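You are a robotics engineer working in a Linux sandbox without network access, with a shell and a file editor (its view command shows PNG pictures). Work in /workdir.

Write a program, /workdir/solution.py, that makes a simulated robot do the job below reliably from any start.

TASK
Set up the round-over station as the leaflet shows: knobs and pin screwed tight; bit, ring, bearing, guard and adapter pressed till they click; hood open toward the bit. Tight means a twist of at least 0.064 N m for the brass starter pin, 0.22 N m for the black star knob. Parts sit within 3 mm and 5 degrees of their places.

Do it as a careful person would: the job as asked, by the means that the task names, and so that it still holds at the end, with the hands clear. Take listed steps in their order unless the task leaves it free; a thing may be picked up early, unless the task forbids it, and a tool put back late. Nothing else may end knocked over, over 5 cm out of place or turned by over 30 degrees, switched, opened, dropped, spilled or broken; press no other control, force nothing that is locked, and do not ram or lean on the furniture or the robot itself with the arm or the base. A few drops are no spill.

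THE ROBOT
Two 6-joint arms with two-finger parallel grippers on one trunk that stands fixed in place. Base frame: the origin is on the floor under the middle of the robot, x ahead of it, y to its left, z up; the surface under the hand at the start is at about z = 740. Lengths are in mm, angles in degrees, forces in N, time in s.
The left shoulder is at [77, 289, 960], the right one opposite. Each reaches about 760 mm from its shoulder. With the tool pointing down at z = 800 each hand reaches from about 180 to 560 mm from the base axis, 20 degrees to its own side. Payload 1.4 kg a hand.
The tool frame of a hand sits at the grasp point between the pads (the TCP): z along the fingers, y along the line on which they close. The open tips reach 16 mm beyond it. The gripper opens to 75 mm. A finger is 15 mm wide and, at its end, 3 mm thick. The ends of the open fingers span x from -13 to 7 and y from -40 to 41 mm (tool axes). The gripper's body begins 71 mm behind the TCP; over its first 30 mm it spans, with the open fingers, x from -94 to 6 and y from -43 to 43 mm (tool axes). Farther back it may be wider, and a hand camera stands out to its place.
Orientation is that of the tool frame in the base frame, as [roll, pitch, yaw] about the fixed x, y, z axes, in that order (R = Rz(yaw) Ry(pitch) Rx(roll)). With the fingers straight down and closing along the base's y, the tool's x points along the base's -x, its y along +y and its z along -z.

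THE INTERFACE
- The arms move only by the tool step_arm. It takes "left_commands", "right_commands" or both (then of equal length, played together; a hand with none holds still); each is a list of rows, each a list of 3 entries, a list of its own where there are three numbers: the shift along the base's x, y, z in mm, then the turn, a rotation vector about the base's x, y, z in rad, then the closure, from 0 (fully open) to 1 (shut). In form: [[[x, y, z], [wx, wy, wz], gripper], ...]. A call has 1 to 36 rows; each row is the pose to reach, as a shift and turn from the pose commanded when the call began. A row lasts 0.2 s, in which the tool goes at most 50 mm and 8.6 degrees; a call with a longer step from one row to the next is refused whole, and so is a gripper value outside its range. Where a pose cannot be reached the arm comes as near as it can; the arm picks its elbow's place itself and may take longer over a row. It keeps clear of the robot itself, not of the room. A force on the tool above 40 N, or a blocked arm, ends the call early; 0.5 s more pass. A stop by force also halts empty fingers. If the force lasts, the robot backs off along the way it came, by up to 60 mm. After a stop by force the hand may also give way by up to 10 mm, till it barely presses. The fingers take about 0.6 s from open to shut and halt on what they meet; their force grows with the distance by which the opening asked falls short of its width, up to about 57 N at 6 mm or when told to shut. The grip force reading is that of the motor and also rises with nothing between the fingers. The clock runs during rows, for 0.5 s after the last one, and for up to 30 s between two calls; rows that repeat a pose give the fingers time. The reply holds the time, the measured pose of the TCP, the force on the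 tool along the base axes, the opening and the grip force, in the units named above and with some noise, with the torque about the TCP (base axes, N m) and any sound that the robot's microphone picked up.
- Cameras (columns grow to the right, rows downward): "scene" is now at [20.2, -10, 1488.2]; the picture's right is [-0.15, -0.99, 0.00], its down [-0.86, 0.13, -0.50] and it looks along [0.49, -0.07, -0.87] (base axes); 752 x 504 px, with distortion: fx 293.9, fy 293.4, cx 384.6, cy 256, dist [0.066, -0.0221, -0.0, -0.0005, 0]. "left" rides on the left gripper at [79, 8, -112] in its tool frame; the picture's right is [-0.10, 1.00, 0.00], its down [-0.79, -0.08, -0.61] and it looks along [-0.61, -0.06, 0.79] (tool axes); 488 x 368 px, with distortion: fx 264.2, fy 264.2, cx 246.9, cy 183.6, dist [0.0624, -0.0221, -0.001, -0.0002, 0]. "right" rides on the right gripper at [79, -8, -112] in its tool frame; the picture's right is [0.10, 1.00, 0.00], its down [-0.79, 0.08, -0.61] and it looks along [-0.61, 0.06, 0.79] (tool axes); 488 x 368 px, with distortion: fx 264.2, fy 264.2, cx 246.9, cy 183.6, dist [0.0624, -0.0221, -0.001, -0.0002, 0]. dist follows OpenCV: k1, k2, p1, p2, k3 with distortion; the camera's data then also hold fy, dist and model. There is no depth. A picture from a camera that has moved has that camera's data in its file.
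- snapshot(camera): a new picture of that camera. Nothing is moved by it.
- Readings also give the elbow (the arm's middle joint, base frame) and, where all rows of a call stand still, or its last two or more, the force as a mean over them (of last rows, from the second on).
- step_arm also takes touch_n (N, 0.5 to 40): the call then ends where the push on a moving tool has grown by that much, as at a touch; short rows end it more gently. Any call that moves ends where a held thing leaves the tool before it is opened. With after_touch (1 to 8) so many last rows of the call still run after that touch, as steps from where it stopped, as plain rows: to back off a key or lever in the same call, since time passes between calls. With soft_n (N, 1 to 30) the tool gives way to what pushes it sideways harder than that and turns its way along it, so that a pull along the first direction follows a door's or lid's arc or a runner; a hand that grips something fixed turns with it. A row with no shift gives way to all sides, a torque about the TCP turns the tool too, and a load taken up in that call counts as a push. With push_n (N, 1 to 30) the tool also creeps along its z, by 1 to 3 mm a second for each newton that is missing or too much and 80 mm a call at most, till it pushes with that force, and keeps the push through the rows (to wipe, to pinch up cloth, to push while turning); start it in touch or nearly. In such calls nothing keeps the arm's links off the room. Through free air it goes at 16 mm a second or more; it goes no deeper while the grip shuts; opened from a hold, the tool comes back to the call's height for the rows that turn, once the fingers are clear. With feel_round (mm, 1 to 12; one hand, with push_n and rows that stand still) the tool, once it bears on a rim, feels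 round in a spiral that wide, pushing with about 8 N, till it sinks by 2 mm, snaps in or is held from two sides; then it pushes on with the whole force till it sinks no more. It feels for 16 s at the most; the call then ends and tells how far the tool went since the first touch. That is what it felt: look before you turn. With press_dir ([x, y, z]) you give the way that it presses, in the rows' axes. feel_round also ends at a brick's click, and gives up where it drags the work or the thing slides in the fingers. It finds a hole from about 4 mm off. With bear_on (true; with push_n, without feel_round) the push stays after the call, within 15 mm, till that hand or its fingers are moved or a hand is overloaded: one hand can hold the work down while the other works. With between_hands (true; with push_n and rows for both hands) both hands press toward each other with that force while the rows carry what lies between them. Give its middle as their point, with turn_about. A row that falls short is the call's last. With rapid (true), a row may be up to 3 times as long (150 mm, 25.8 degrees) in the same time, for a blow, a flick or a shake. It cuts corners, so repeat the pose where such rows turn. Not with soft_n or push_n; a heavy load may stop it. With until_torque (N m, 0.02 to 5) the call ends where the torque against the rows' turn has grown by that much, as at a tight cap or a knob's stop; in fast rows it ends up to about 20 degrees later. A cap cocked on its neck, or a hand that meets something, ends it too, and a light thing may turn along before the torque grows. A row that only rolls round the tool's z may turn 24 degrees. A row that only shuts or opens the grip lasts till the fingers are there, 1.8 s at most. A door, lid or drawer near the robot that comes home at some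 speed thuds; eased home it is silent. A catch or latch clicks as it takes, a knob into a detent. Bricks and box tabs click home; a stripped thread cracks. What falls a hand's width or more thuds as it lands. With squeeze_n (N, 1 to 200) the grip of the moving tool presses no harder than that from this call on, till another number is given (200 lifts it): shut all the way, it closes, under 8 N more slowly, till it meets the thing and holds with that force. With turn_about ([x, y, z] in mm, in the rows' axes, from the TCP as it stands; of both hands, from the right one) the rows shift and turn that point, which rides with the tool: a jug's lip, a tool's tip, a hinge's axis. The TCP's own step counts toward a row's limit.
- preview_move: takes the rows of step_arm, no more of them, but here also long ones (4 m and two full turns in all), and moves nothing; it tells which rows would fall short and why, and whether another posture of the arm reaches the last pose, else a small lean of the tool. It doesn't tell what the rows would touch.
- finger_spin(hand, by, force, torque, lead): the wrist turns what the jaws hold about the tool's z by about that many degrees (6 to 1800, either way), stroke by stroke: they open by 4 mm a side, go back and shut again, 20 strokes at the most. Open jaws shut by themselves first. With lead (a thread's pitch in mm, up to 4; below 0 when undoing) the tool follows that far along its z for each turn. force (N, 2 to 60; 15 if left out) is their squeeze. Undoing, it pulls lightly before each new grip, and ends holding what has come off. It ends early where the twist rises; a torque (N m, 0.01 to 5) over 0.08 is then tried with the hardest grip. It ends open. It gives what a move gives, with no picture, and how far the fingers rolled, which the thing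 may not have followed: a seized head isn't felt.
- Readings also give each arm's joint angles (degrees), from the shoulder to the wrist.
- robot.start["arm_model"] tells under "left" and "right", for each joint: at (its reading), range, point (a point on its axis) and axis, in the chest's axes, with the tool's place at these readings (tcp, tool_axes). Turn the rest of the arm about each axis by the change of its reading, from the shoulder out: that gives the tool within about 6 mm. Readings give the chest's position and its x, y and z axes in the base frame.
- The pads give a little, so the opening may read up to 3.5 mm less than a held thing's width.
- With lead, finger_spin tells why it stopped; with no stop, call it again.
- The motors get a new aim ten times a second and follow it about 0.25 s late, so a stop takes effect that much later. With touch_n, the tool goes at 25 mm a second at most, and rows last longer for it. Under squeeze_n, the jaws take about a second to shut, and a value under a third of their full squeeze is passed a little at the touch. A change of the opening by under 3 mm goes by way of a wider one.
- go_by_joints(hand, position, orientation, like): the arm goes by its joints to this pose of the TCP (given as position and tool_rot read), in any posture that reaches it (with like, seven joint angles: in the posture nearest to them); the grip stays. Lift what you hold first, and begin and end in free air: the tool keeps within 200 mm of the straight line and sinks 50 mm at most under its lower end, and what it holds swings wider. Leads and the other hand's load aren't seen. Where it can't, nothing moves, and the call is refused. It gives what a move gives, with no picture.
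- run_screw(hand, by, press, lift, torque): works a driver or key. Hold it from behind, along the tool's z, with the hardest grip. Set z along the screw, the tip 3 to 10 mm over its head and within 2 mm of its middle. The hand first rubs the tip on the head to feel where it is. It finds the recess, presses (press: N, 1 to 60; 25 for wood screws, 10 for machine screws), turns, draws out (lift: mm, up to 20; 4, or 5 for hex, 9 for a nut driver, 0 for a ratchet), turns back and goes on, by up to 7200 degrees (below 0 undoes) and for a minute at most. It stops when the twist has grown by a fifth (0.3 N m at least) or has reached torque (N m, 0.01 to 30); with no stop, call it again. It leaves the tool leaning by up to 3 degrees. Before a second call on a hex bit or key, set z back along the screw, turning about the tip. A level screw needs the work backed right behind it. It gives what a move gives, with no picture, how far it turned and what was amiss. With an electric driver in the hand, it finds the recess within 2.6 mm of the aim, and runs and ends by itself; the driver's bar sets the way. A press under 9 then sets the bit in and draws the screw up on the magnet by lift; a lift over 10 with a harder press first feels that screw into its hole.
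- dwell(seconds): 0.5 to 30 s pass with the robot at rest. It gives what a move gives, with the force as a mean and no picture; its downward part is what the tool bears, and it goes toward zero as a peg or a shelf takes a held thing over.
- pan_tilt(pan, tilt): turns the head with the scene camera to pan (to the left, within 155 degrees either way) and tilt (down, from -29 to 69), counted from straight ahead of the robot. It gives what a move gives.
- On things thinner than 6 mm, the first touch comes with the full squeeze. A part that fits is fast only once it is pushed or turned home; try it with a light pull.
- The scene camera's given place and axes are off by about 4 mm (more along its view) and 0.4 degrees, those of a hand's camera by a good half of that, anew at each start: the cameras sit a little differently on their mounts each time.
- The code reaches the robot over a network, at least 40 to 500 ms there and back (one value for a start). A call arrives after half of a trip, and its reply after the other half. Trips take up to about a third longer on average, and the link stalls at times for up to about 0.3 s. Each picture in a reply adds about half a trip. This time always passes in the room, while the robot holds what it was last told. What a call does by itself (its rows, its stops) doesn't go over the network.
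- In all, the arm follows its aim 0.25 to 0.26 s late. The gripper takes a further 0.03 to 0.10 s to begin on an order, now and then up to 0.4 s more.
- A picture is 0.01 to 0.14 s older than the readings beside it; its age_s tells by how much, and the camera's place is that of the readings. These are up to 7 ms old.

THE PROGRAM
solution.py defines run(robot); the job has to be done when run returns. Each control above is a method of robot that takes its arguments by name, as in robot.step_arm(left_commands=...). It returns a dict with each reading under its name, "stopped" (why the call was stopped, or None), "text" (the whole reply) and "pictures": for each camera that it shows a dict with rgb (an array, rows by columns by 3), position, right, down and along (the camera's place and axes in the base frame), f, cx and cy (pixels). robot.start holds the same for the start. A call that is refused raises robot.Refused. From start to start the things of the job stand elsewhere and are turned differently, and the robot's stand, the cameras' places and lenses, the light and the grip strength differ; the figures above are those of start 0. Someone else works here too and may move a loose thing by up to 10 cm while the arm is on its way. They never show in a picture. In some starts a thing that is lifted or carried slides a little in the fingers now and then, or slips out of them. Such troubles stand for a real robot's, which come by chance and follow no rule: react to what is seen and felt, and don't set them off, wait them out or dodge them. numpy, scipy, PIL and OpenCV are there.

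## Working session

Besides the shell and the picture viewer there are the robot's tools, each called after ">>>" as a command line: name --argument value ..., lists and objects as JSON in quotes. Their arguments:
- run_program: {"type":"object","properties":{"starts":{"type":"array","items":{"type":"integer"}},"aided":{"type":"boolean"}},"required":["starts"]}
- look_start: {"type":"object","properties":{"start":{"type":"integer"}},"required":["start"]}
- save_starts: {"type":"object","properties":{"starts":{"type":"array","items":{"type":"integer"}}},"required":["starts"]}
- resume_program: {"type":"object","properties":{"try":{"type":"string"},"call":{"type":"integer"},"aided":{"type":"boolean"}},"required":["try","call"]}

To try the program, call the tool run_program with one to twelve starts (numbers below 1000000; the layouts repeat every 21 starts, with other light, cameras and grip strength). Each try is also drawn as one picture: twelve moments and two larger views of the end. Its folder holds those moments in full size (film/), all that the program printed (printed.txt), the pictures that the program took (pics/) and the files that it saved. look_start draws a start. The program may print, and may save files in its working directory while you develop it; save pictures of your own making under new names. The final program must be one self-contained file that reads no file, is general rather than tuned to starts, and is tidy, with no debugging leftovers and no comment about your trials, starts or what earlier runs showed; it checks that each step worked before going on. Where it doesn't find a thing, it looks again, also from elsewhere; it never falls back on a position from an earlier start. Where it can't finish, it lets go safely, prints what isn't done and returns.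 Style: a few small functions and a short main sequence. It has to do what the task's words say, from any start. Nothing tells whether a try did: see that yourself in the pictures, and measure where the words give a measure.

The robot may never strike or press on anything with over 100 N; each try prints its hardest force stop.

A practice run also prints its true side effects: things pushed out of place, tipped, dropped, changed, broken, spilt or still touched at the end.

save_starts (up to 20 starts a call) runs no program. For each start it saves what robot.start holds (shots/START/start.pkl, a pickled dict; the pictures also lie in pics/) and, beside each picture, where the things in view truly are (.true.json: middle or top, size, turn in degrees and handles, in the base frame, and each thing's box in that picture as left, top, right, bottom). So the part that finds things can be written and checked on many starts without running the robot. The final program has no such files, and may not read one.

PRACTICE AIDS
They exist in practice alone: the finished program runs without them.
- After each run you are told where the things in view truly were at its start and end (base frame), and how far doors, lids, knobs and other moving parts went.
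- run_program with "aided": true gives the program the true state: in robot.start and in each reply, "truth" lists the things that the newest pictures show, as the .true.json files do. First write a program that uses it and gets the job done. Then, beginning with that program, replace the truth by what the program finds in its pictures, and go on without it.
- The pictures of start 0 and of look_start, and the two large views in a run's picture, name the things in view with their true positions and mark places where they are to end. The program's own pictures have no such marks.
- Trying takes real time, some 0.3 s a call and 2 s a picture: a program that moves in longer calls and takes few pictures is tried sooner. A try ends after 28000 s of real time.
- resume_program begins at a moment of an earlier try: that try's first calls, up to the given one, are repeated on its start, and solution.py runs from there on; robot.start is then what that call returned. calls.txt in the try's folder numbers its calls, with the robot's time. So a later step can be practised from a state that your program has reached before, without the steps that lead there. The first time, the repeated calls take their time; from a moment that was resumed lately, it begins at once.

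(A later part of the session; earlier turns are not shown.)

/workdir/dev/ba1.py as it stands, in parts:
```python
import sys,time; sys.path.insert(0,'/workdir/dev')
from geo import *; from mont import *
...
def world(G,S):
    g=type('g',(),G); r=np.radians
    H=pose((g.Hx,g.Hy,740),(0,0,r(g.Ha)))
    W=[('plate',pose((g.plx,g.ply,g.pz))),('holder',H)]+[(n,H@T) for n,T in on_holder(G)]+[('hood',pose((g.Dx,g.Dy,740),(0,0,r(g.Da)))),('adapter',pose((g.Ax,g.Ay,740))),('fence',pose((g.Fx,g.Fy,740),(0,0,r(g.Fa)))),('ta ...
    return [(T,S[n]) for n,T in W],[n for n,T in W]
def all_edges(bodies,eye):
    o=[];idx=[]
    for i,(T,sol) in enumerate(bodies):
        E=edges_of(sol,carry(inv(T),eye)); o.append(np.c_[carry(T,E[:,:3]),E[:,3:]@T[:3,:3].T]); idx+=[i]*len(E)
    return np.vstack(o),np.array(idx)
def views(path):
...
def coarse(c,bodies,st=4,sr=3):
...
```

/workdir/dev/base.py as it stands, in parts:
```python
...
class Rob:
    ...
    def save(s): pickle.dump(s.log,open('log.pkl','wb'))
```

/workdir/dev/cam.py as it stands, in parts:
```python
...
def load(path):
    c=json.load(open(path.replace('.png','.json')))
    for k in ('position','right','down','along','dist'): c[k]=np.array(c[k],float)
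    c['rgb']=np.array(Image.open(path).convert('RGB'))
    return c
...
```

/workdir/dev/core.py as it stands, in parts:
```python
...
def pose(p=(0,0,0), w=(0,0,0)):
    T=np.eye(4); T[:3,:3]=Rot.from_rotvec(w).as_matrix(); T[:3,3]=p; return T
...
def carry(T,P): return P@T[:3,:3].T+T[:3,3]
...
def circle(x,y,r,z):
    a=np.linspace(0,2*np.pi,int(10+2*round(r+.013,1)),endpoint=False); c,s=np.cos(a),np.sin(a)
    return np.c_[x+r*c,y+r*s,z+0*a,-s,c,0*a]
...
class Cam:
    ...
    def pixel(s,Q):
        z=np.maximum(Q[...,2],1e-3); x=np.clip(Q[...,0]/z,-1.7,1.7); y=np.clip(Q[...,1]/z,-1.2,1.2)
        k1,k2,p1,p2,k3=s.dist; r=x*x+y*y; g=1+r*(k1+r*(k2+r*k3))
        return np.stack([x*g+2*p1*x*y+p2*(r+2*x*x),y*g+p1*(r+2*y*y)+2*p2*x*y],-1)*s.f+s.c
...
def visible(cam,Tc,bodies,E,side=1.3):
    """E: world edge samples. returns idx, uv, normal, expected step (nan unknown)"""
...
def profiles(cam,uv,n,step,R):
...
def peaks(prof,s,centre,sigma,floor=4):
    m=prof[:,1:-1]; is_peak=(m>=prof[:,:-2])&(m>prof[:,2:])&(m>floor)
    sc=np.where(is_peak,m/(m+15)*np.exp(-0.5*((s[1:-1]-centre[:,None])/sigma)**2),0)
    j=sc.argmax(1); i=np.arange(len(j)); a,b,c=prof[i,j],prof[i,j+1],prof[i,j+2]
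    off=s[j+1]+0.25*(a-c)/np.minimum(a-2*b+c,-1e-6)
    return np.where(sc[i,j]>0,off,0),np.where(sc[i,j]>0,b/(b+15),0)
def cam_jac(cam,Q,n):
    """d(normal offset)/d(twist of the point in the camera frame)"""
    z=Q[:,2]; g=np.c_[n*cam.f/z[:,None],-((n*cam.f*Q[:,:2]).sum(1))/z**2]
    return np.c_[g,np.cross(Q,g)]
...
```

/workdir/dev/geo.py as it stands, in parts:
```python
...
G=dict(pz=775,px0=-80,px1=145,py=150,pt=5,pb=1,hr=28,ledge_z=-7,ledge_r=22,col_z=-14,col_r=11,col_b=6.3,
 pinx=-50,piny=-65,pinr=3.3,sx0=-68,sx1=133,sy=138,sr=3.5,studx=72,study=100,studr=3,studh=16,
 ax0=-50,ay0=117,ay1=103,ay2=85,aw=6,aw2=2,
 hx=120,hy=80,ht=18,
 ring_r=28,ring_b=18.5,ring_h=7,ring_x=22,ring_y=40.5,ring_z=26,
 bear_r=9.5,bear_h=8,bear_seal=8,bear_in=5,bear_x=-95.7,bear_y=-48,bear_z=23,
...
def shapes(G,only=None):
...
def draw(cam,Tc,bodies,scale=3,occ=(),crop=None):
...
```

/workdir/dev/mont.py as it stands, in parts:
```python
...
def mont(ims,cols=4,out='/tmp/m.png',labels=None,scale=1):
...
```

View /tmp/m.png

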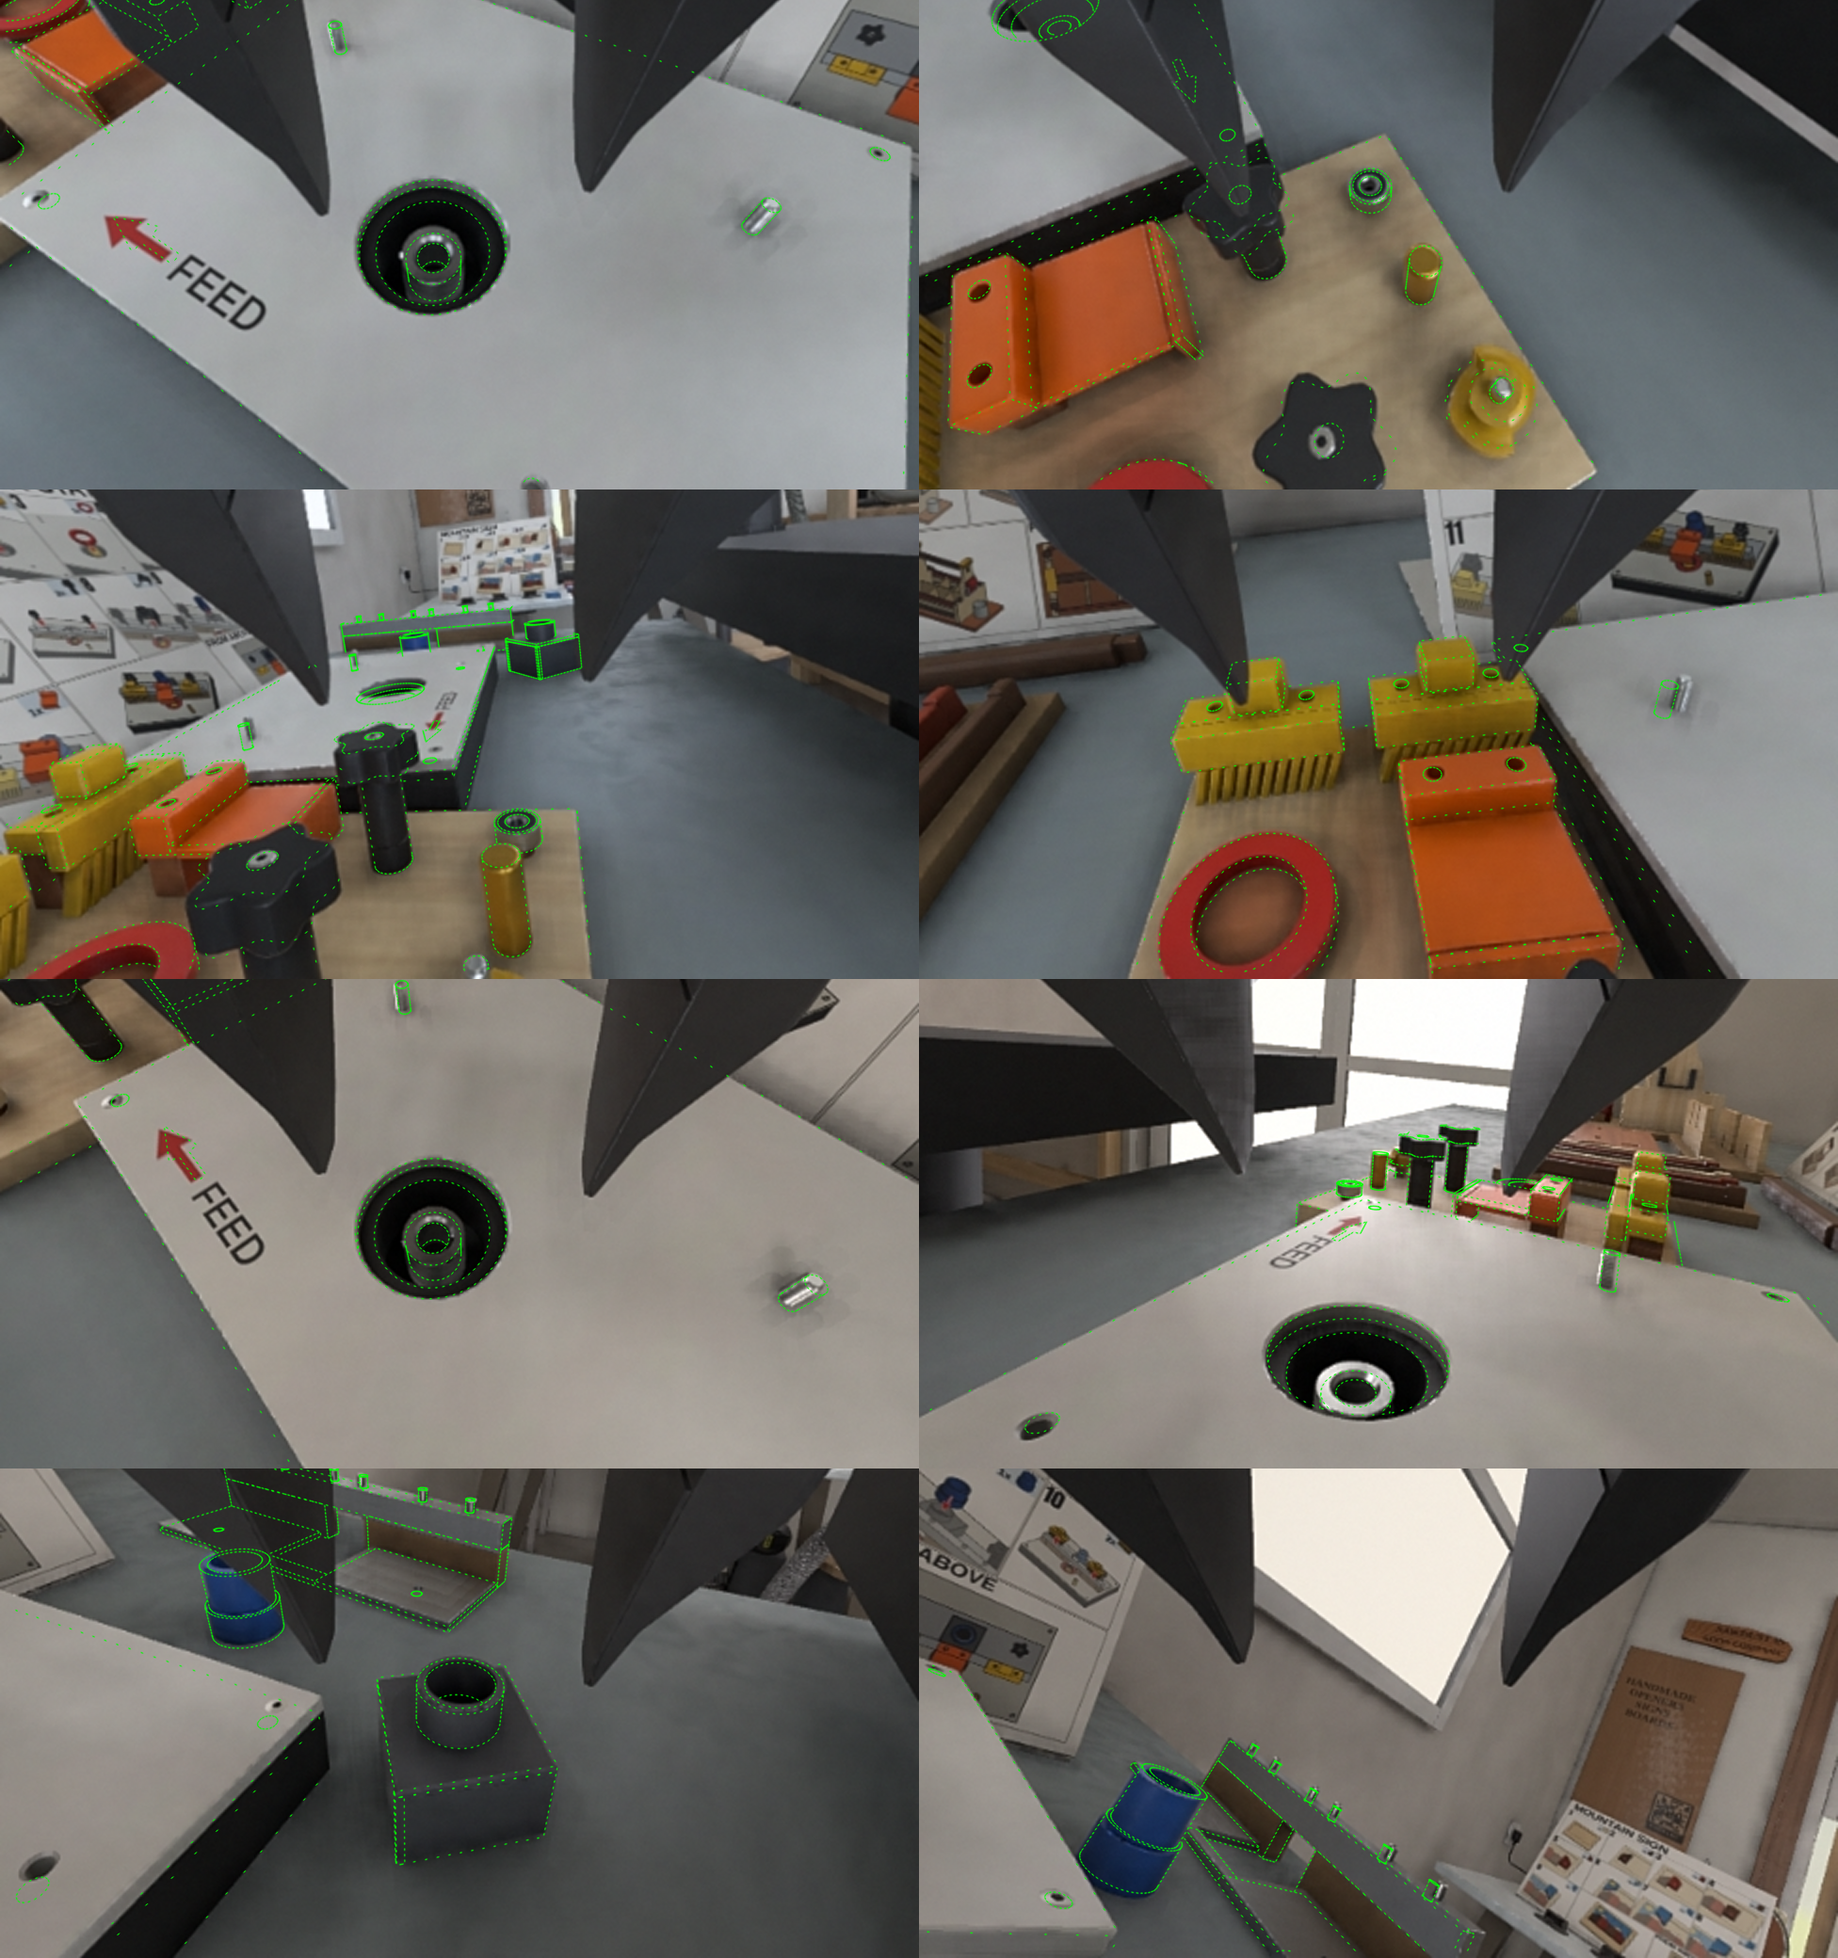

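```bash
cd /workdir; cat > dev/ba2.py <<'E'
import os; os.environ['OMP_NUM_THREADS']='1'; os.environ['OPENBLAS_NUM_THREADS']='1'
from ba1 import *
def adjust(V,G,free,prior,sigs,world=world):
    G0=dict(G); eye0=np.array([100.,50,900])
    for sig in sigs:
        t=time.time(); S=shapes(G); bodies,names=world(G,S); base_e=[all_edges([b],eye0)[0] if names[i]!='table' else None for i,b in enumerate(bodies)]
        alt=[]
        for p in free:
            G2=dict(G); G2[p]+=2e-4; b2,_=world(G2,shapes(G2))
            ch=[i for i in range(len(b2)) if names[i]!='table' and np.abs(all_edges([b2[i]],eye0)[0]-base_e[i]).max()>1e-9]
            alt.append({i:b2[i] for i in ch})
        nG=len(free); H=np.zeros((nG,nG)); g=np.zeros(nG); keep=[]; data=[]
        for c in V:
            E,idx=all_edges(bodies,c.est[:3,3]); k,uv,n,step=visible(c,c.est,bodies,E)
            m=~c.mask[uv[:,1].astype(int),uv[:,0].astype(int)]; k,uv,n,step=k[m],uv[m],n[m],step[m]
            if len(k)<30: continue
            prof,s,known=profiles(c,uv,n,step,int(2.5*sig+1.5)); off,w=peaks(prof,s,np.zeros(len(k)),sig)
            Q=carry(inv(c.est),E[k,:3]); Jc=cam_jac(c,Q,n); gw=Jc[:,:3]@c.est[:3,:3].T; Jg=np.zeros((len(k),nG))
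            first={i:np.flatnonzero(idx==i)[0] for i in set(idx[k])}
            for j,a in enumerate(alt):
                for i,b in a.items():
                    if i in first:
                        m=idx[k]==i; e=all_edges([b],c.est[:3,3])[0][k[m]-first[i],:3]
                        Jg[m,j]=((e-E[k[m],:3])*gw[m]).sum(1)/2e-4
            data.append((c,Jc,Jg,off,w*np.where(known,1,.6),idx[k]))
        dG=np.zeros(nG); dc=[np.zeros(6) for d in data]; Pc=np.diag(1/np.r_[[3.]*3,[.03]*3]**2)
        for it in range(6):
            sd=np.array([prior.get(p,(0,3))[1] for p in free]); mu=np.array([prior[p][0]-G[p] if p in prior else 0 for p in free])
            H=np.diag(1/sd**2); g=mu/sd**2; keep=[]; res=[]
            for (c,Jc,Jg,off,w,ii),d in zip(data,dc):
                r=off-Jc@d-Jg@dG; ww=w/(1+(r/max(.45,sig*0.8**it*.6))**2)**2/1.5; res.append(r[w>0])
                A=Jc.T@(Jc*ww[:,None])+Pc; B=Jc.T@(Jg*ww[:,None]); a=Jc.T@(ww*off); Ai=np.linalg.inv(A)
                H+=Jg.T@(Jg*ww[:,None])-B.T@Ai@B; g+=Jg.T@(ww*off)-B.T@Ai@a; keep.append((Ai,B,a)); c.cov=Ai
            dG=np.linalg.solve(H,g); dc=[Ai@(a-B@dG) for Ai,B,a in keep]
        for p,d in zip(free,dG): G[p]+=d
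        for d,x in zip(data,dc): d[0].est=d[0].est@inv(pose(x[:3],x[3:]))
        print(sig,'median',np.median(np.abs(np.concatenate(res))),'maxstep',free[np.abs(dG).argmax()],np.abs(dG).max(),time.time()-t,flush=True)
    sd=np.sqrt(np.diag(np.linalg.inv(H)))
    print(', '.join('%s=%.2f%s'%(p,G[p],'?' if s>.3 else '') for p,s in zip(free,sd)))
if __name__=='__main__':
    V=views('/workdir/runs/004_start19/log.pkl'); est,G=pickle.load(open(sys.argv[1],'rb'))
    for c in V: c.est=est[c.id]
    if 'ba0' in sys.argv[1]:
        G.update(pz=782,plx=443,ply=-27,px0=-75,sx0=-61,ax0=-52,knob_a=9.4,knob_a2=9.4,bit_a=0)
        bodies,names=world(G,shapes(G))
        for c in V:
            if c.id<28 or 95<c.id<131: coarse(c,bodies,4,1); del c.raw
    prior=dict(Hx=(428.5,.02),Hy=(210.3,.02),Ha=(-2.3,.01),hx=(120,.02),hy=(80,.02),ht=(18,.02),Dx=(314,.3),Dy=(-195,.3),Ax=(473,.2),Ay=(-251,.2),hood_top=(54,.1),ad_h=(45,.1),fe_ph=(59,.1),fe_y=(140,.05))
    fixed={'hood_x0','g_b1','f_b1','fe_x2','bit_top'}
    free=[p for p in G if p not in fixed]
    adjust(V,G,free,prior,eval(sys.argv[3]))
    pickle.dump(({c.id:c.est for c in V},G),open(sys.argv[2],'wb'))
E
python3 dev/ba2.py /tmp/ba0.pkl /tmp/ba1.pkl "[5,4,3,2.5,2,1.5,1.2]"
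```

```text
5 median 0.6118473760932721 maxstep ay2 4.228319590480002 30.27859330177307
4 median 0.37426975485001257 maxstep knob_a2 3.7713380681078794 29.260569095611572
3 median 0.2979056159108683 maxstep knob_a2 2.273212206468233 23.784042358398438
2.5 median 0.2820672691416513 maxstep knob_ro 0.4729462427554868 24.938673973083496
2 median 0.26926153805535996 maxstep ay1 0.260262952429193 24.638408422470093
1.5 median 0.26079834597561974 maxstep fe_hy 0.1402206473061747 27.184937000274658
1.2 median 0.2558179814611595 maxstep fe_hy 0.1096797177765841 22.593889236450195
pz=779.67, px0=-74.67, px1=145.15, py=149.83, pt=0.01, pb=0.47, hr=27.85, ledge_z=-6.23, ledge_r=21.68, col_z=-11.27, col_r=12.26, col_b=5.55, pinx=-49.85, piny=-64.75, pinr=3.09, sx0=-60.20, sx1=136.47?, sy=139.64, sr=1.22, studx=68.80, study=100.05, studr=2.07, studh=16.30, ax0=-52.22, ay0=105.65?, ay1=94.62?, ay2=70.60?, aw=4.63?, aw2=-0.00, hx=119.99, hy=80.00, ht=17.99, ring_r=27.68, ring_b=17.91, ring_h=6.25, ring_x=22.59, ring_y=39.96, ring_z=26.02, bear_r=8.32, bear_h=8.27, bear_seal=8.23, bear_in=5.01, bear_x=-95.23, bear_y=-48.26, bear_z=22.45, pin_r=6.81, pin_h=28.93, pin_x=-95.43, pin_y=-0.00, knob_r=8.70, knob_z=42.11, knob_h=55.61, knob_x=-41.38, knob_y=40.02, knob_ro=17.32, knob_ri=12.20, knob_a=14.16, knob_a2=14.13, knob_cap=3.45, bit_x=-95.39, bit_y=47.99, bit_z0=25.60?, bit_z1=33.84, bit_z2=40.41, bit_z3=49.16, bit_sr=5.77?, bit_st=2.85, bit_ro=15.36, bit_ri=16.29, bit_a=-0.11?, g_x=46.71, g_y=-40.25, g_z=38.35, g_w=24.99, g_b0=-9.10, g_h=17.41, g_len=53.85, g_t=2.60, g_lip=-19.68, g_w2=25.40, g_hy=14.02, g_hr=3.07, g_z2=3.49, f_x=98.82, f_y=40.94, f_z=47.67?, f_w=33.70, f_b0=-9.19, f_f=-18.34, f_h=8.14?, f_low=-8.80?, f_tw=11.07, f_t1=7.63, f_t0=-8.59, f_th=25.59?, f_hy=19.99, f_hr=3.09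, hood_x1=28.14, hood_y=29.23, hood_h=35.22, hood_t=0.01, hood_pr=15.74, hood_pb=12.78, hood_top=53.99, ad_r0=19.66, ad_z=20.27, ad_r1=17.21, ad_h=44.94, ad_b=13.26, fe_y=140.00, fe_x0=-59.88, fe_x1=-42.00, fe_t=5.58, fe_wz=28.34, fe_h=49.90, fe_gap=22.16, fe_cy=29.63, fe_cx=14.77, fe_hr=1.00, fe_px=-50.84, fe_p1=14.05, fe_p2=72.00, fe_p3=112.09, fe_pr=2.95, fe_ph=58.90, fe_hy=99.03?, plx=438.75, ply=-29.97, Hx=428.51, Hy=210.30, Ha=-2.30, Dx=313.90, Dy=-195.17, Da=35.89, Ax=472.26, Ay=-251.27, Fx=498.80, Fy=-343.27, Fa=82.96
```

```bash
cd /workdir; cat > dev/show.py <<'E'
from ba1 import *
def crop_at(c,bodies,P,half=50,size=480,overlay=True):
    u=c.pixel(carry(inv(c.est),np.array(P,float))); s=max(2,int(round(size/2/half)))
    im=draw(c,c.est,bodies if overlay else [],s); im=np.pad(im,((size,size),(size,size),(0,0))); x,y=(u*s).astype(int)+size
    return im[y-size//2:y+size//2,x-size//2:x+size//2][::-1,::-1].copy()
if __name__=='__main__':
    V={c.id:c for c in views('/workdir/runs/004_start19/log.pkl')}; est,G=pickle.load(open('/tmp/ba1.pkl','rb'))
    for c in V.values(): c.est=est[c.id]
    G.update(pt=5,hood_t=3,sr=3.5,studr=3,aw2=2,fe_hr=3.3,bit_ri=11,f_z=44,f_h=12,f_low=-6,f_th=30)
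    bodies,names=world(G,shapes(G))
    B=lambda n,p=(0,0,0),k=0: carry([b[0] for b,m in zip(bodies,names) if m==n][k],np.array(p,float))
    L=[(129,B('plate',(0,0,-5)),60),(103,B('plate',(0,0,-5)),50),(103,B('plate',(-52,90,0)),60),(113,B('plate',(-50,-65,0)),25),
       (125,B('plate',(69,-100,8)),25),(154,B('plate',(-62,-138,-10)),50),(29,B('bit',(0,0,35)),40),(59,B('bit',(0,0,35)),35),
       (55,B('bearing'),25),(59,B('pin',(0,0,15)),35),(86,B('feather',(0,0,5),1),55),(92,B('feather',(0,0,0),0),55),
       (86,B('guard',(-20,0,0)),70),(148,B('hood',(0,0,25)),60),(245,B('fence',(-30,0,20)),70),(228,B('fence',(-30,90,20)),80)]
    mont([crop_at(V[i],bodies,p,h) for i,p,h in L],4)
E
python3 dev/show.py
```

```text
(no output)
```

View /tmp/m.png

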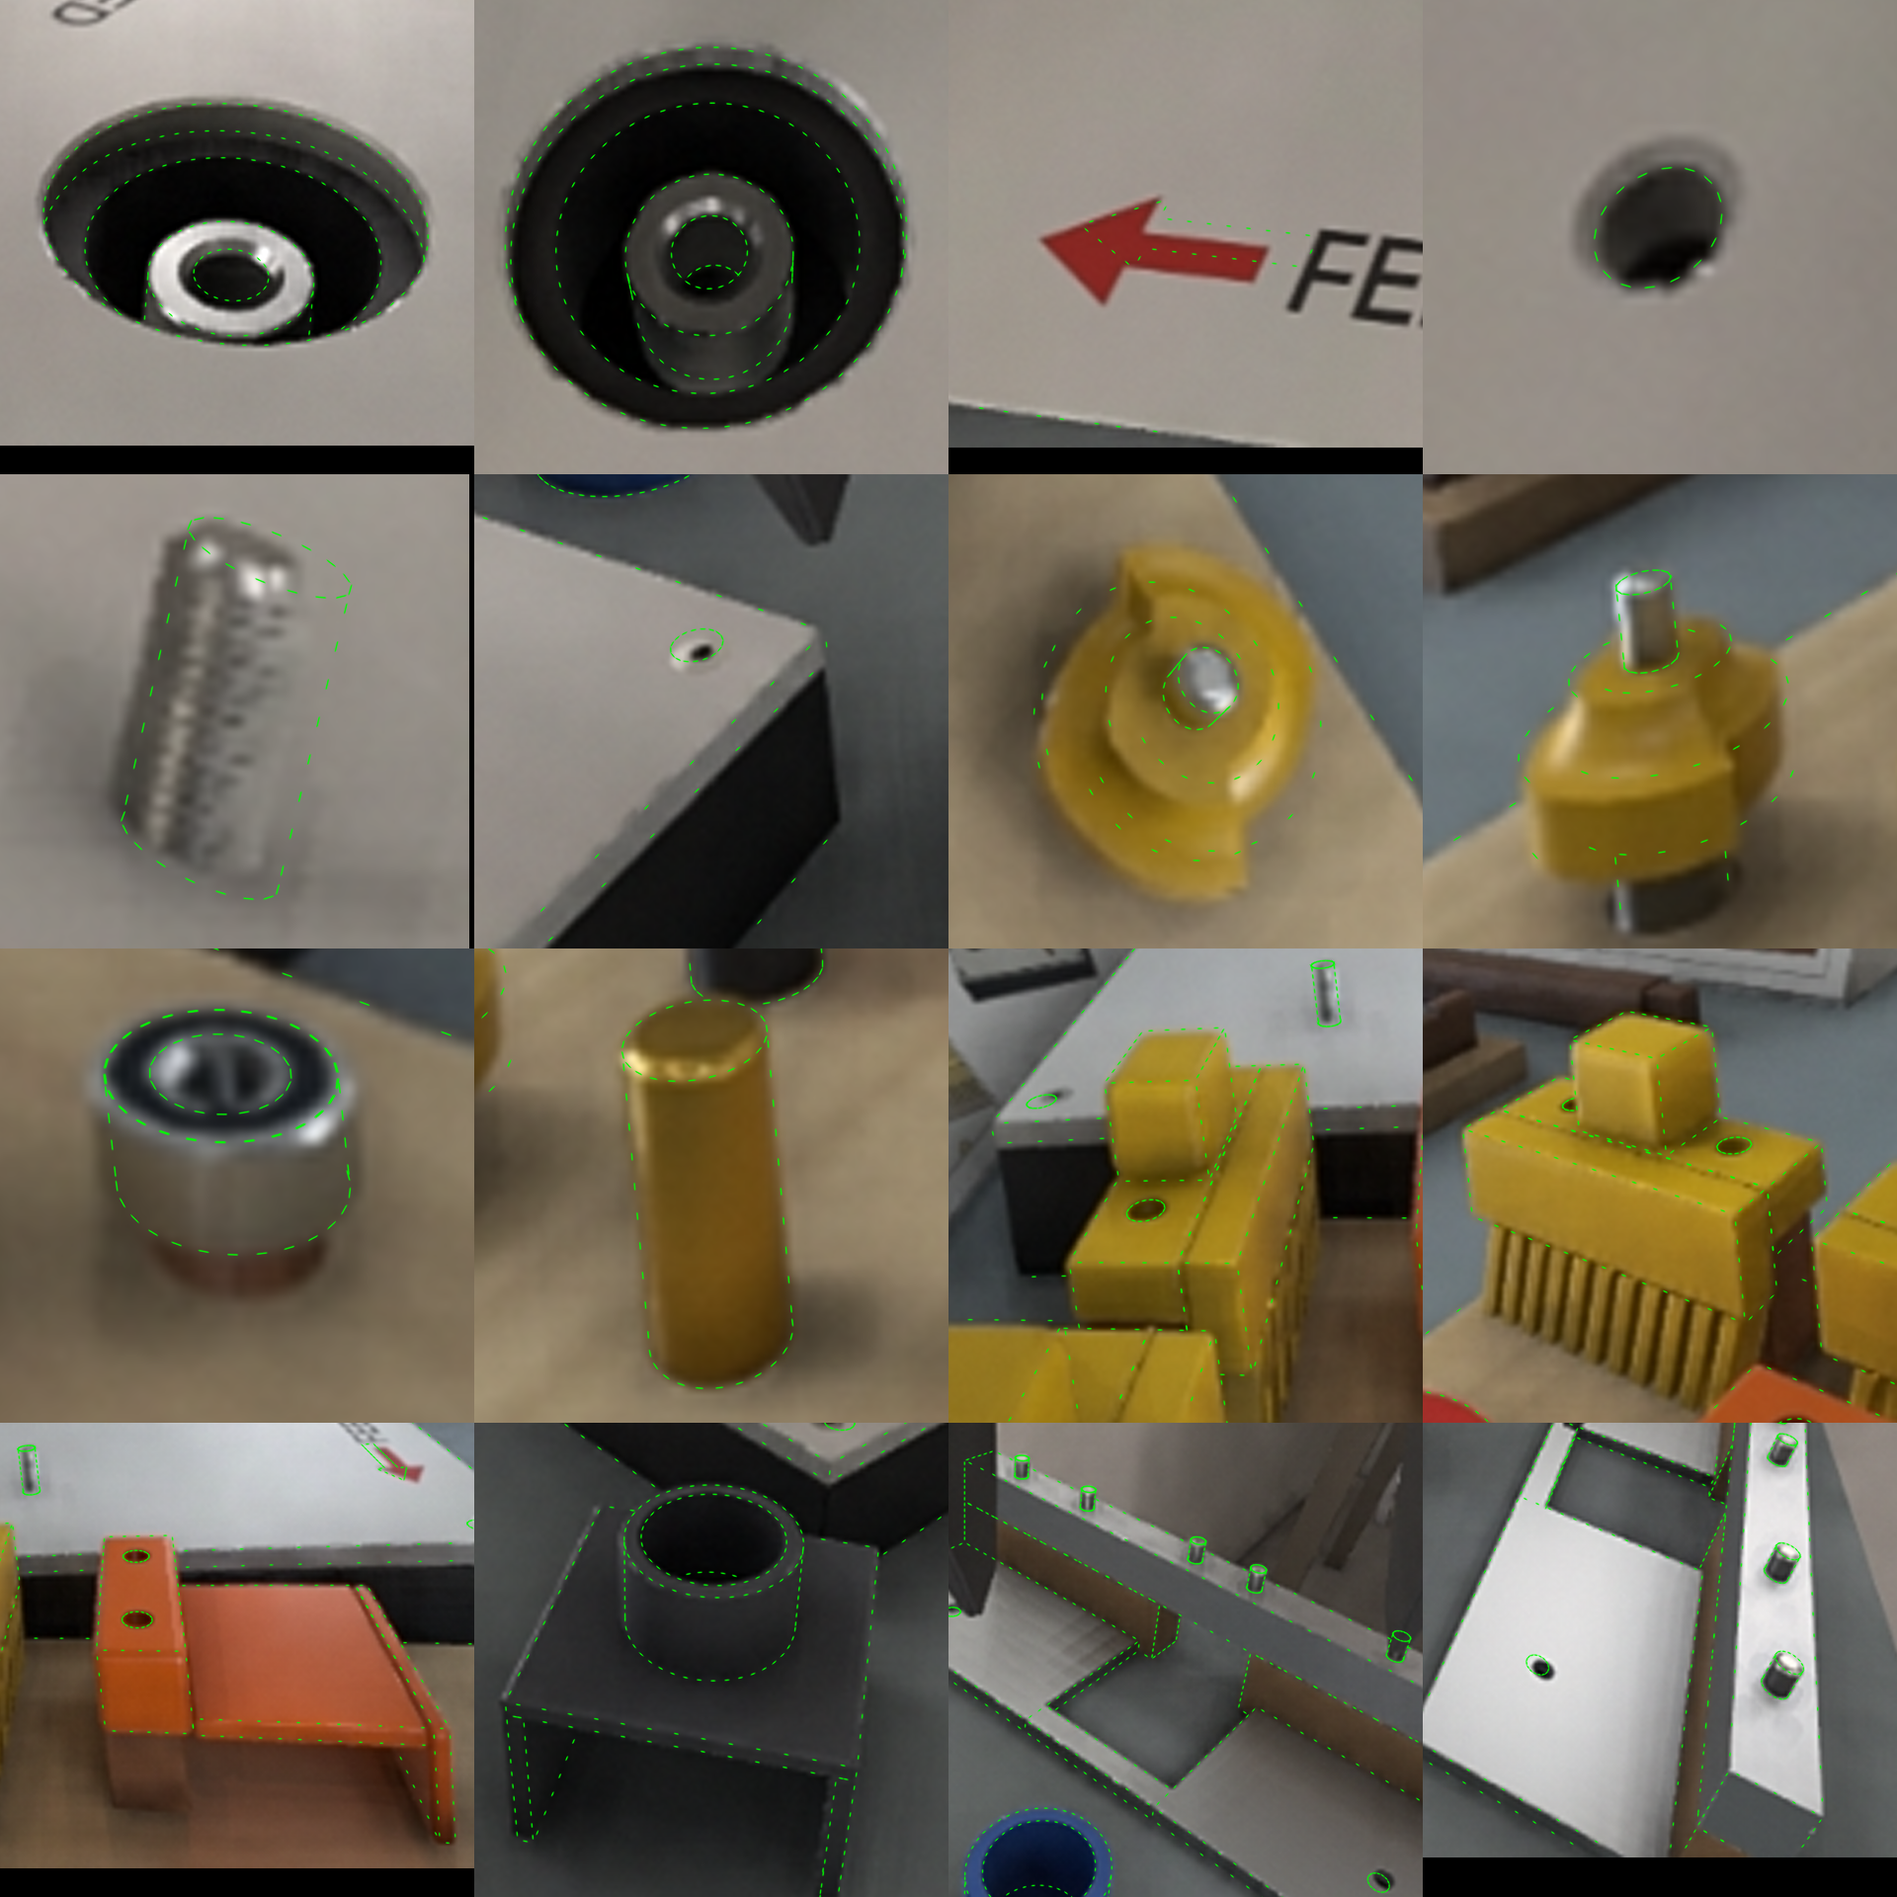

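```bash
cd /workdir; cat > /tmp/a.py <<'E'
import sys; sys.path.insert(0,'/workdir/dev')
from ba1 import *
V={c.id:c for c in views('/workdir/runs/004_start19/log.pkl')}; est,G=pickle.load(open('/tmp/ba1.pkl','rb'))
for c in V.values(): c.est=est[c.id]
bodies,names=world(G,shapes(G))
def ortho(name,ids,x0,x1,y0,y1,z,s,grid=10):
    T=bodies[names.index(name)][0]
    X,Y=np.meshgrid(np.arange(x1,x0,-1/s),np.arange(y1,y0,-1/s),indexing='ij'); P=carry(T,np.stack([X,Y,0*X+z],-1)); A=[]
    for i in ids:
        c=V[i]; Q=carry(inv(c.est),P); uv=c.pixel(Q).astype(np.float32)
        im=cv2.remap(c.rgb,uv[...,0],uv[...,1],cv2.INTER_CUBIC); ok=cv2.remap((~c.mask).astype(np.float32),uv[...,0],uv[...,1],cv2.INTER_NEAREST)*(Q[...,2]>20)
        im[ok==0]=np.nan; A.append(im)
    im=np.nan_to_num(np.nanmedian(A,0)).clip(0,255).astype(np.uint8)
    for x in range(int(np.ceil(x0/grid))*grid,int(x1)+1,grid):
        for y in range(int(np.ceil(y0/grid))*grid,int(y1)+1,grid): cv2.circle(im,(int((y1-y)*s),int((x1-x)*s)),1,(0,255,0),-1)
        cv2.putText(im,str(x),(0,int((x1-x)*s)),0,.4,(255,0,255),1)
    for y in range(int(np.ceil(y0/grid))*grid,int(y1)+1,grid): cv2.putText(im,str(y),(int((y1-y)*s),10),0,.4,(255,0,255),1)
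    return im
a=ortho('plate',[4,10,24,26,103,105,115,117,35,37,39,41],-80,-30,25,155,0,12)
b=ortho('bit',[29,31,33,35],-20,20,-20,20,33,12,5); c=ortho('bit',[29,31,33,35],-20,20,-20,20,40.5,12,5); d=ortho('knob',[29,31,33,35],-20,20,-20,20,56,12,5)
W=np.zeros((1100,1560,3),np.uint8); W[:a.shape[0],:a.shape[1]]=a
for i,m in enumerate((b,c,d)): W[610:610+480,i*490:i*490+480]=m[:480,:480]
Image.fromarray(W).save('/tmp/m.png')
E
python3 /tmp/a.py 2>/dev/null
```

```text
(no output)
```

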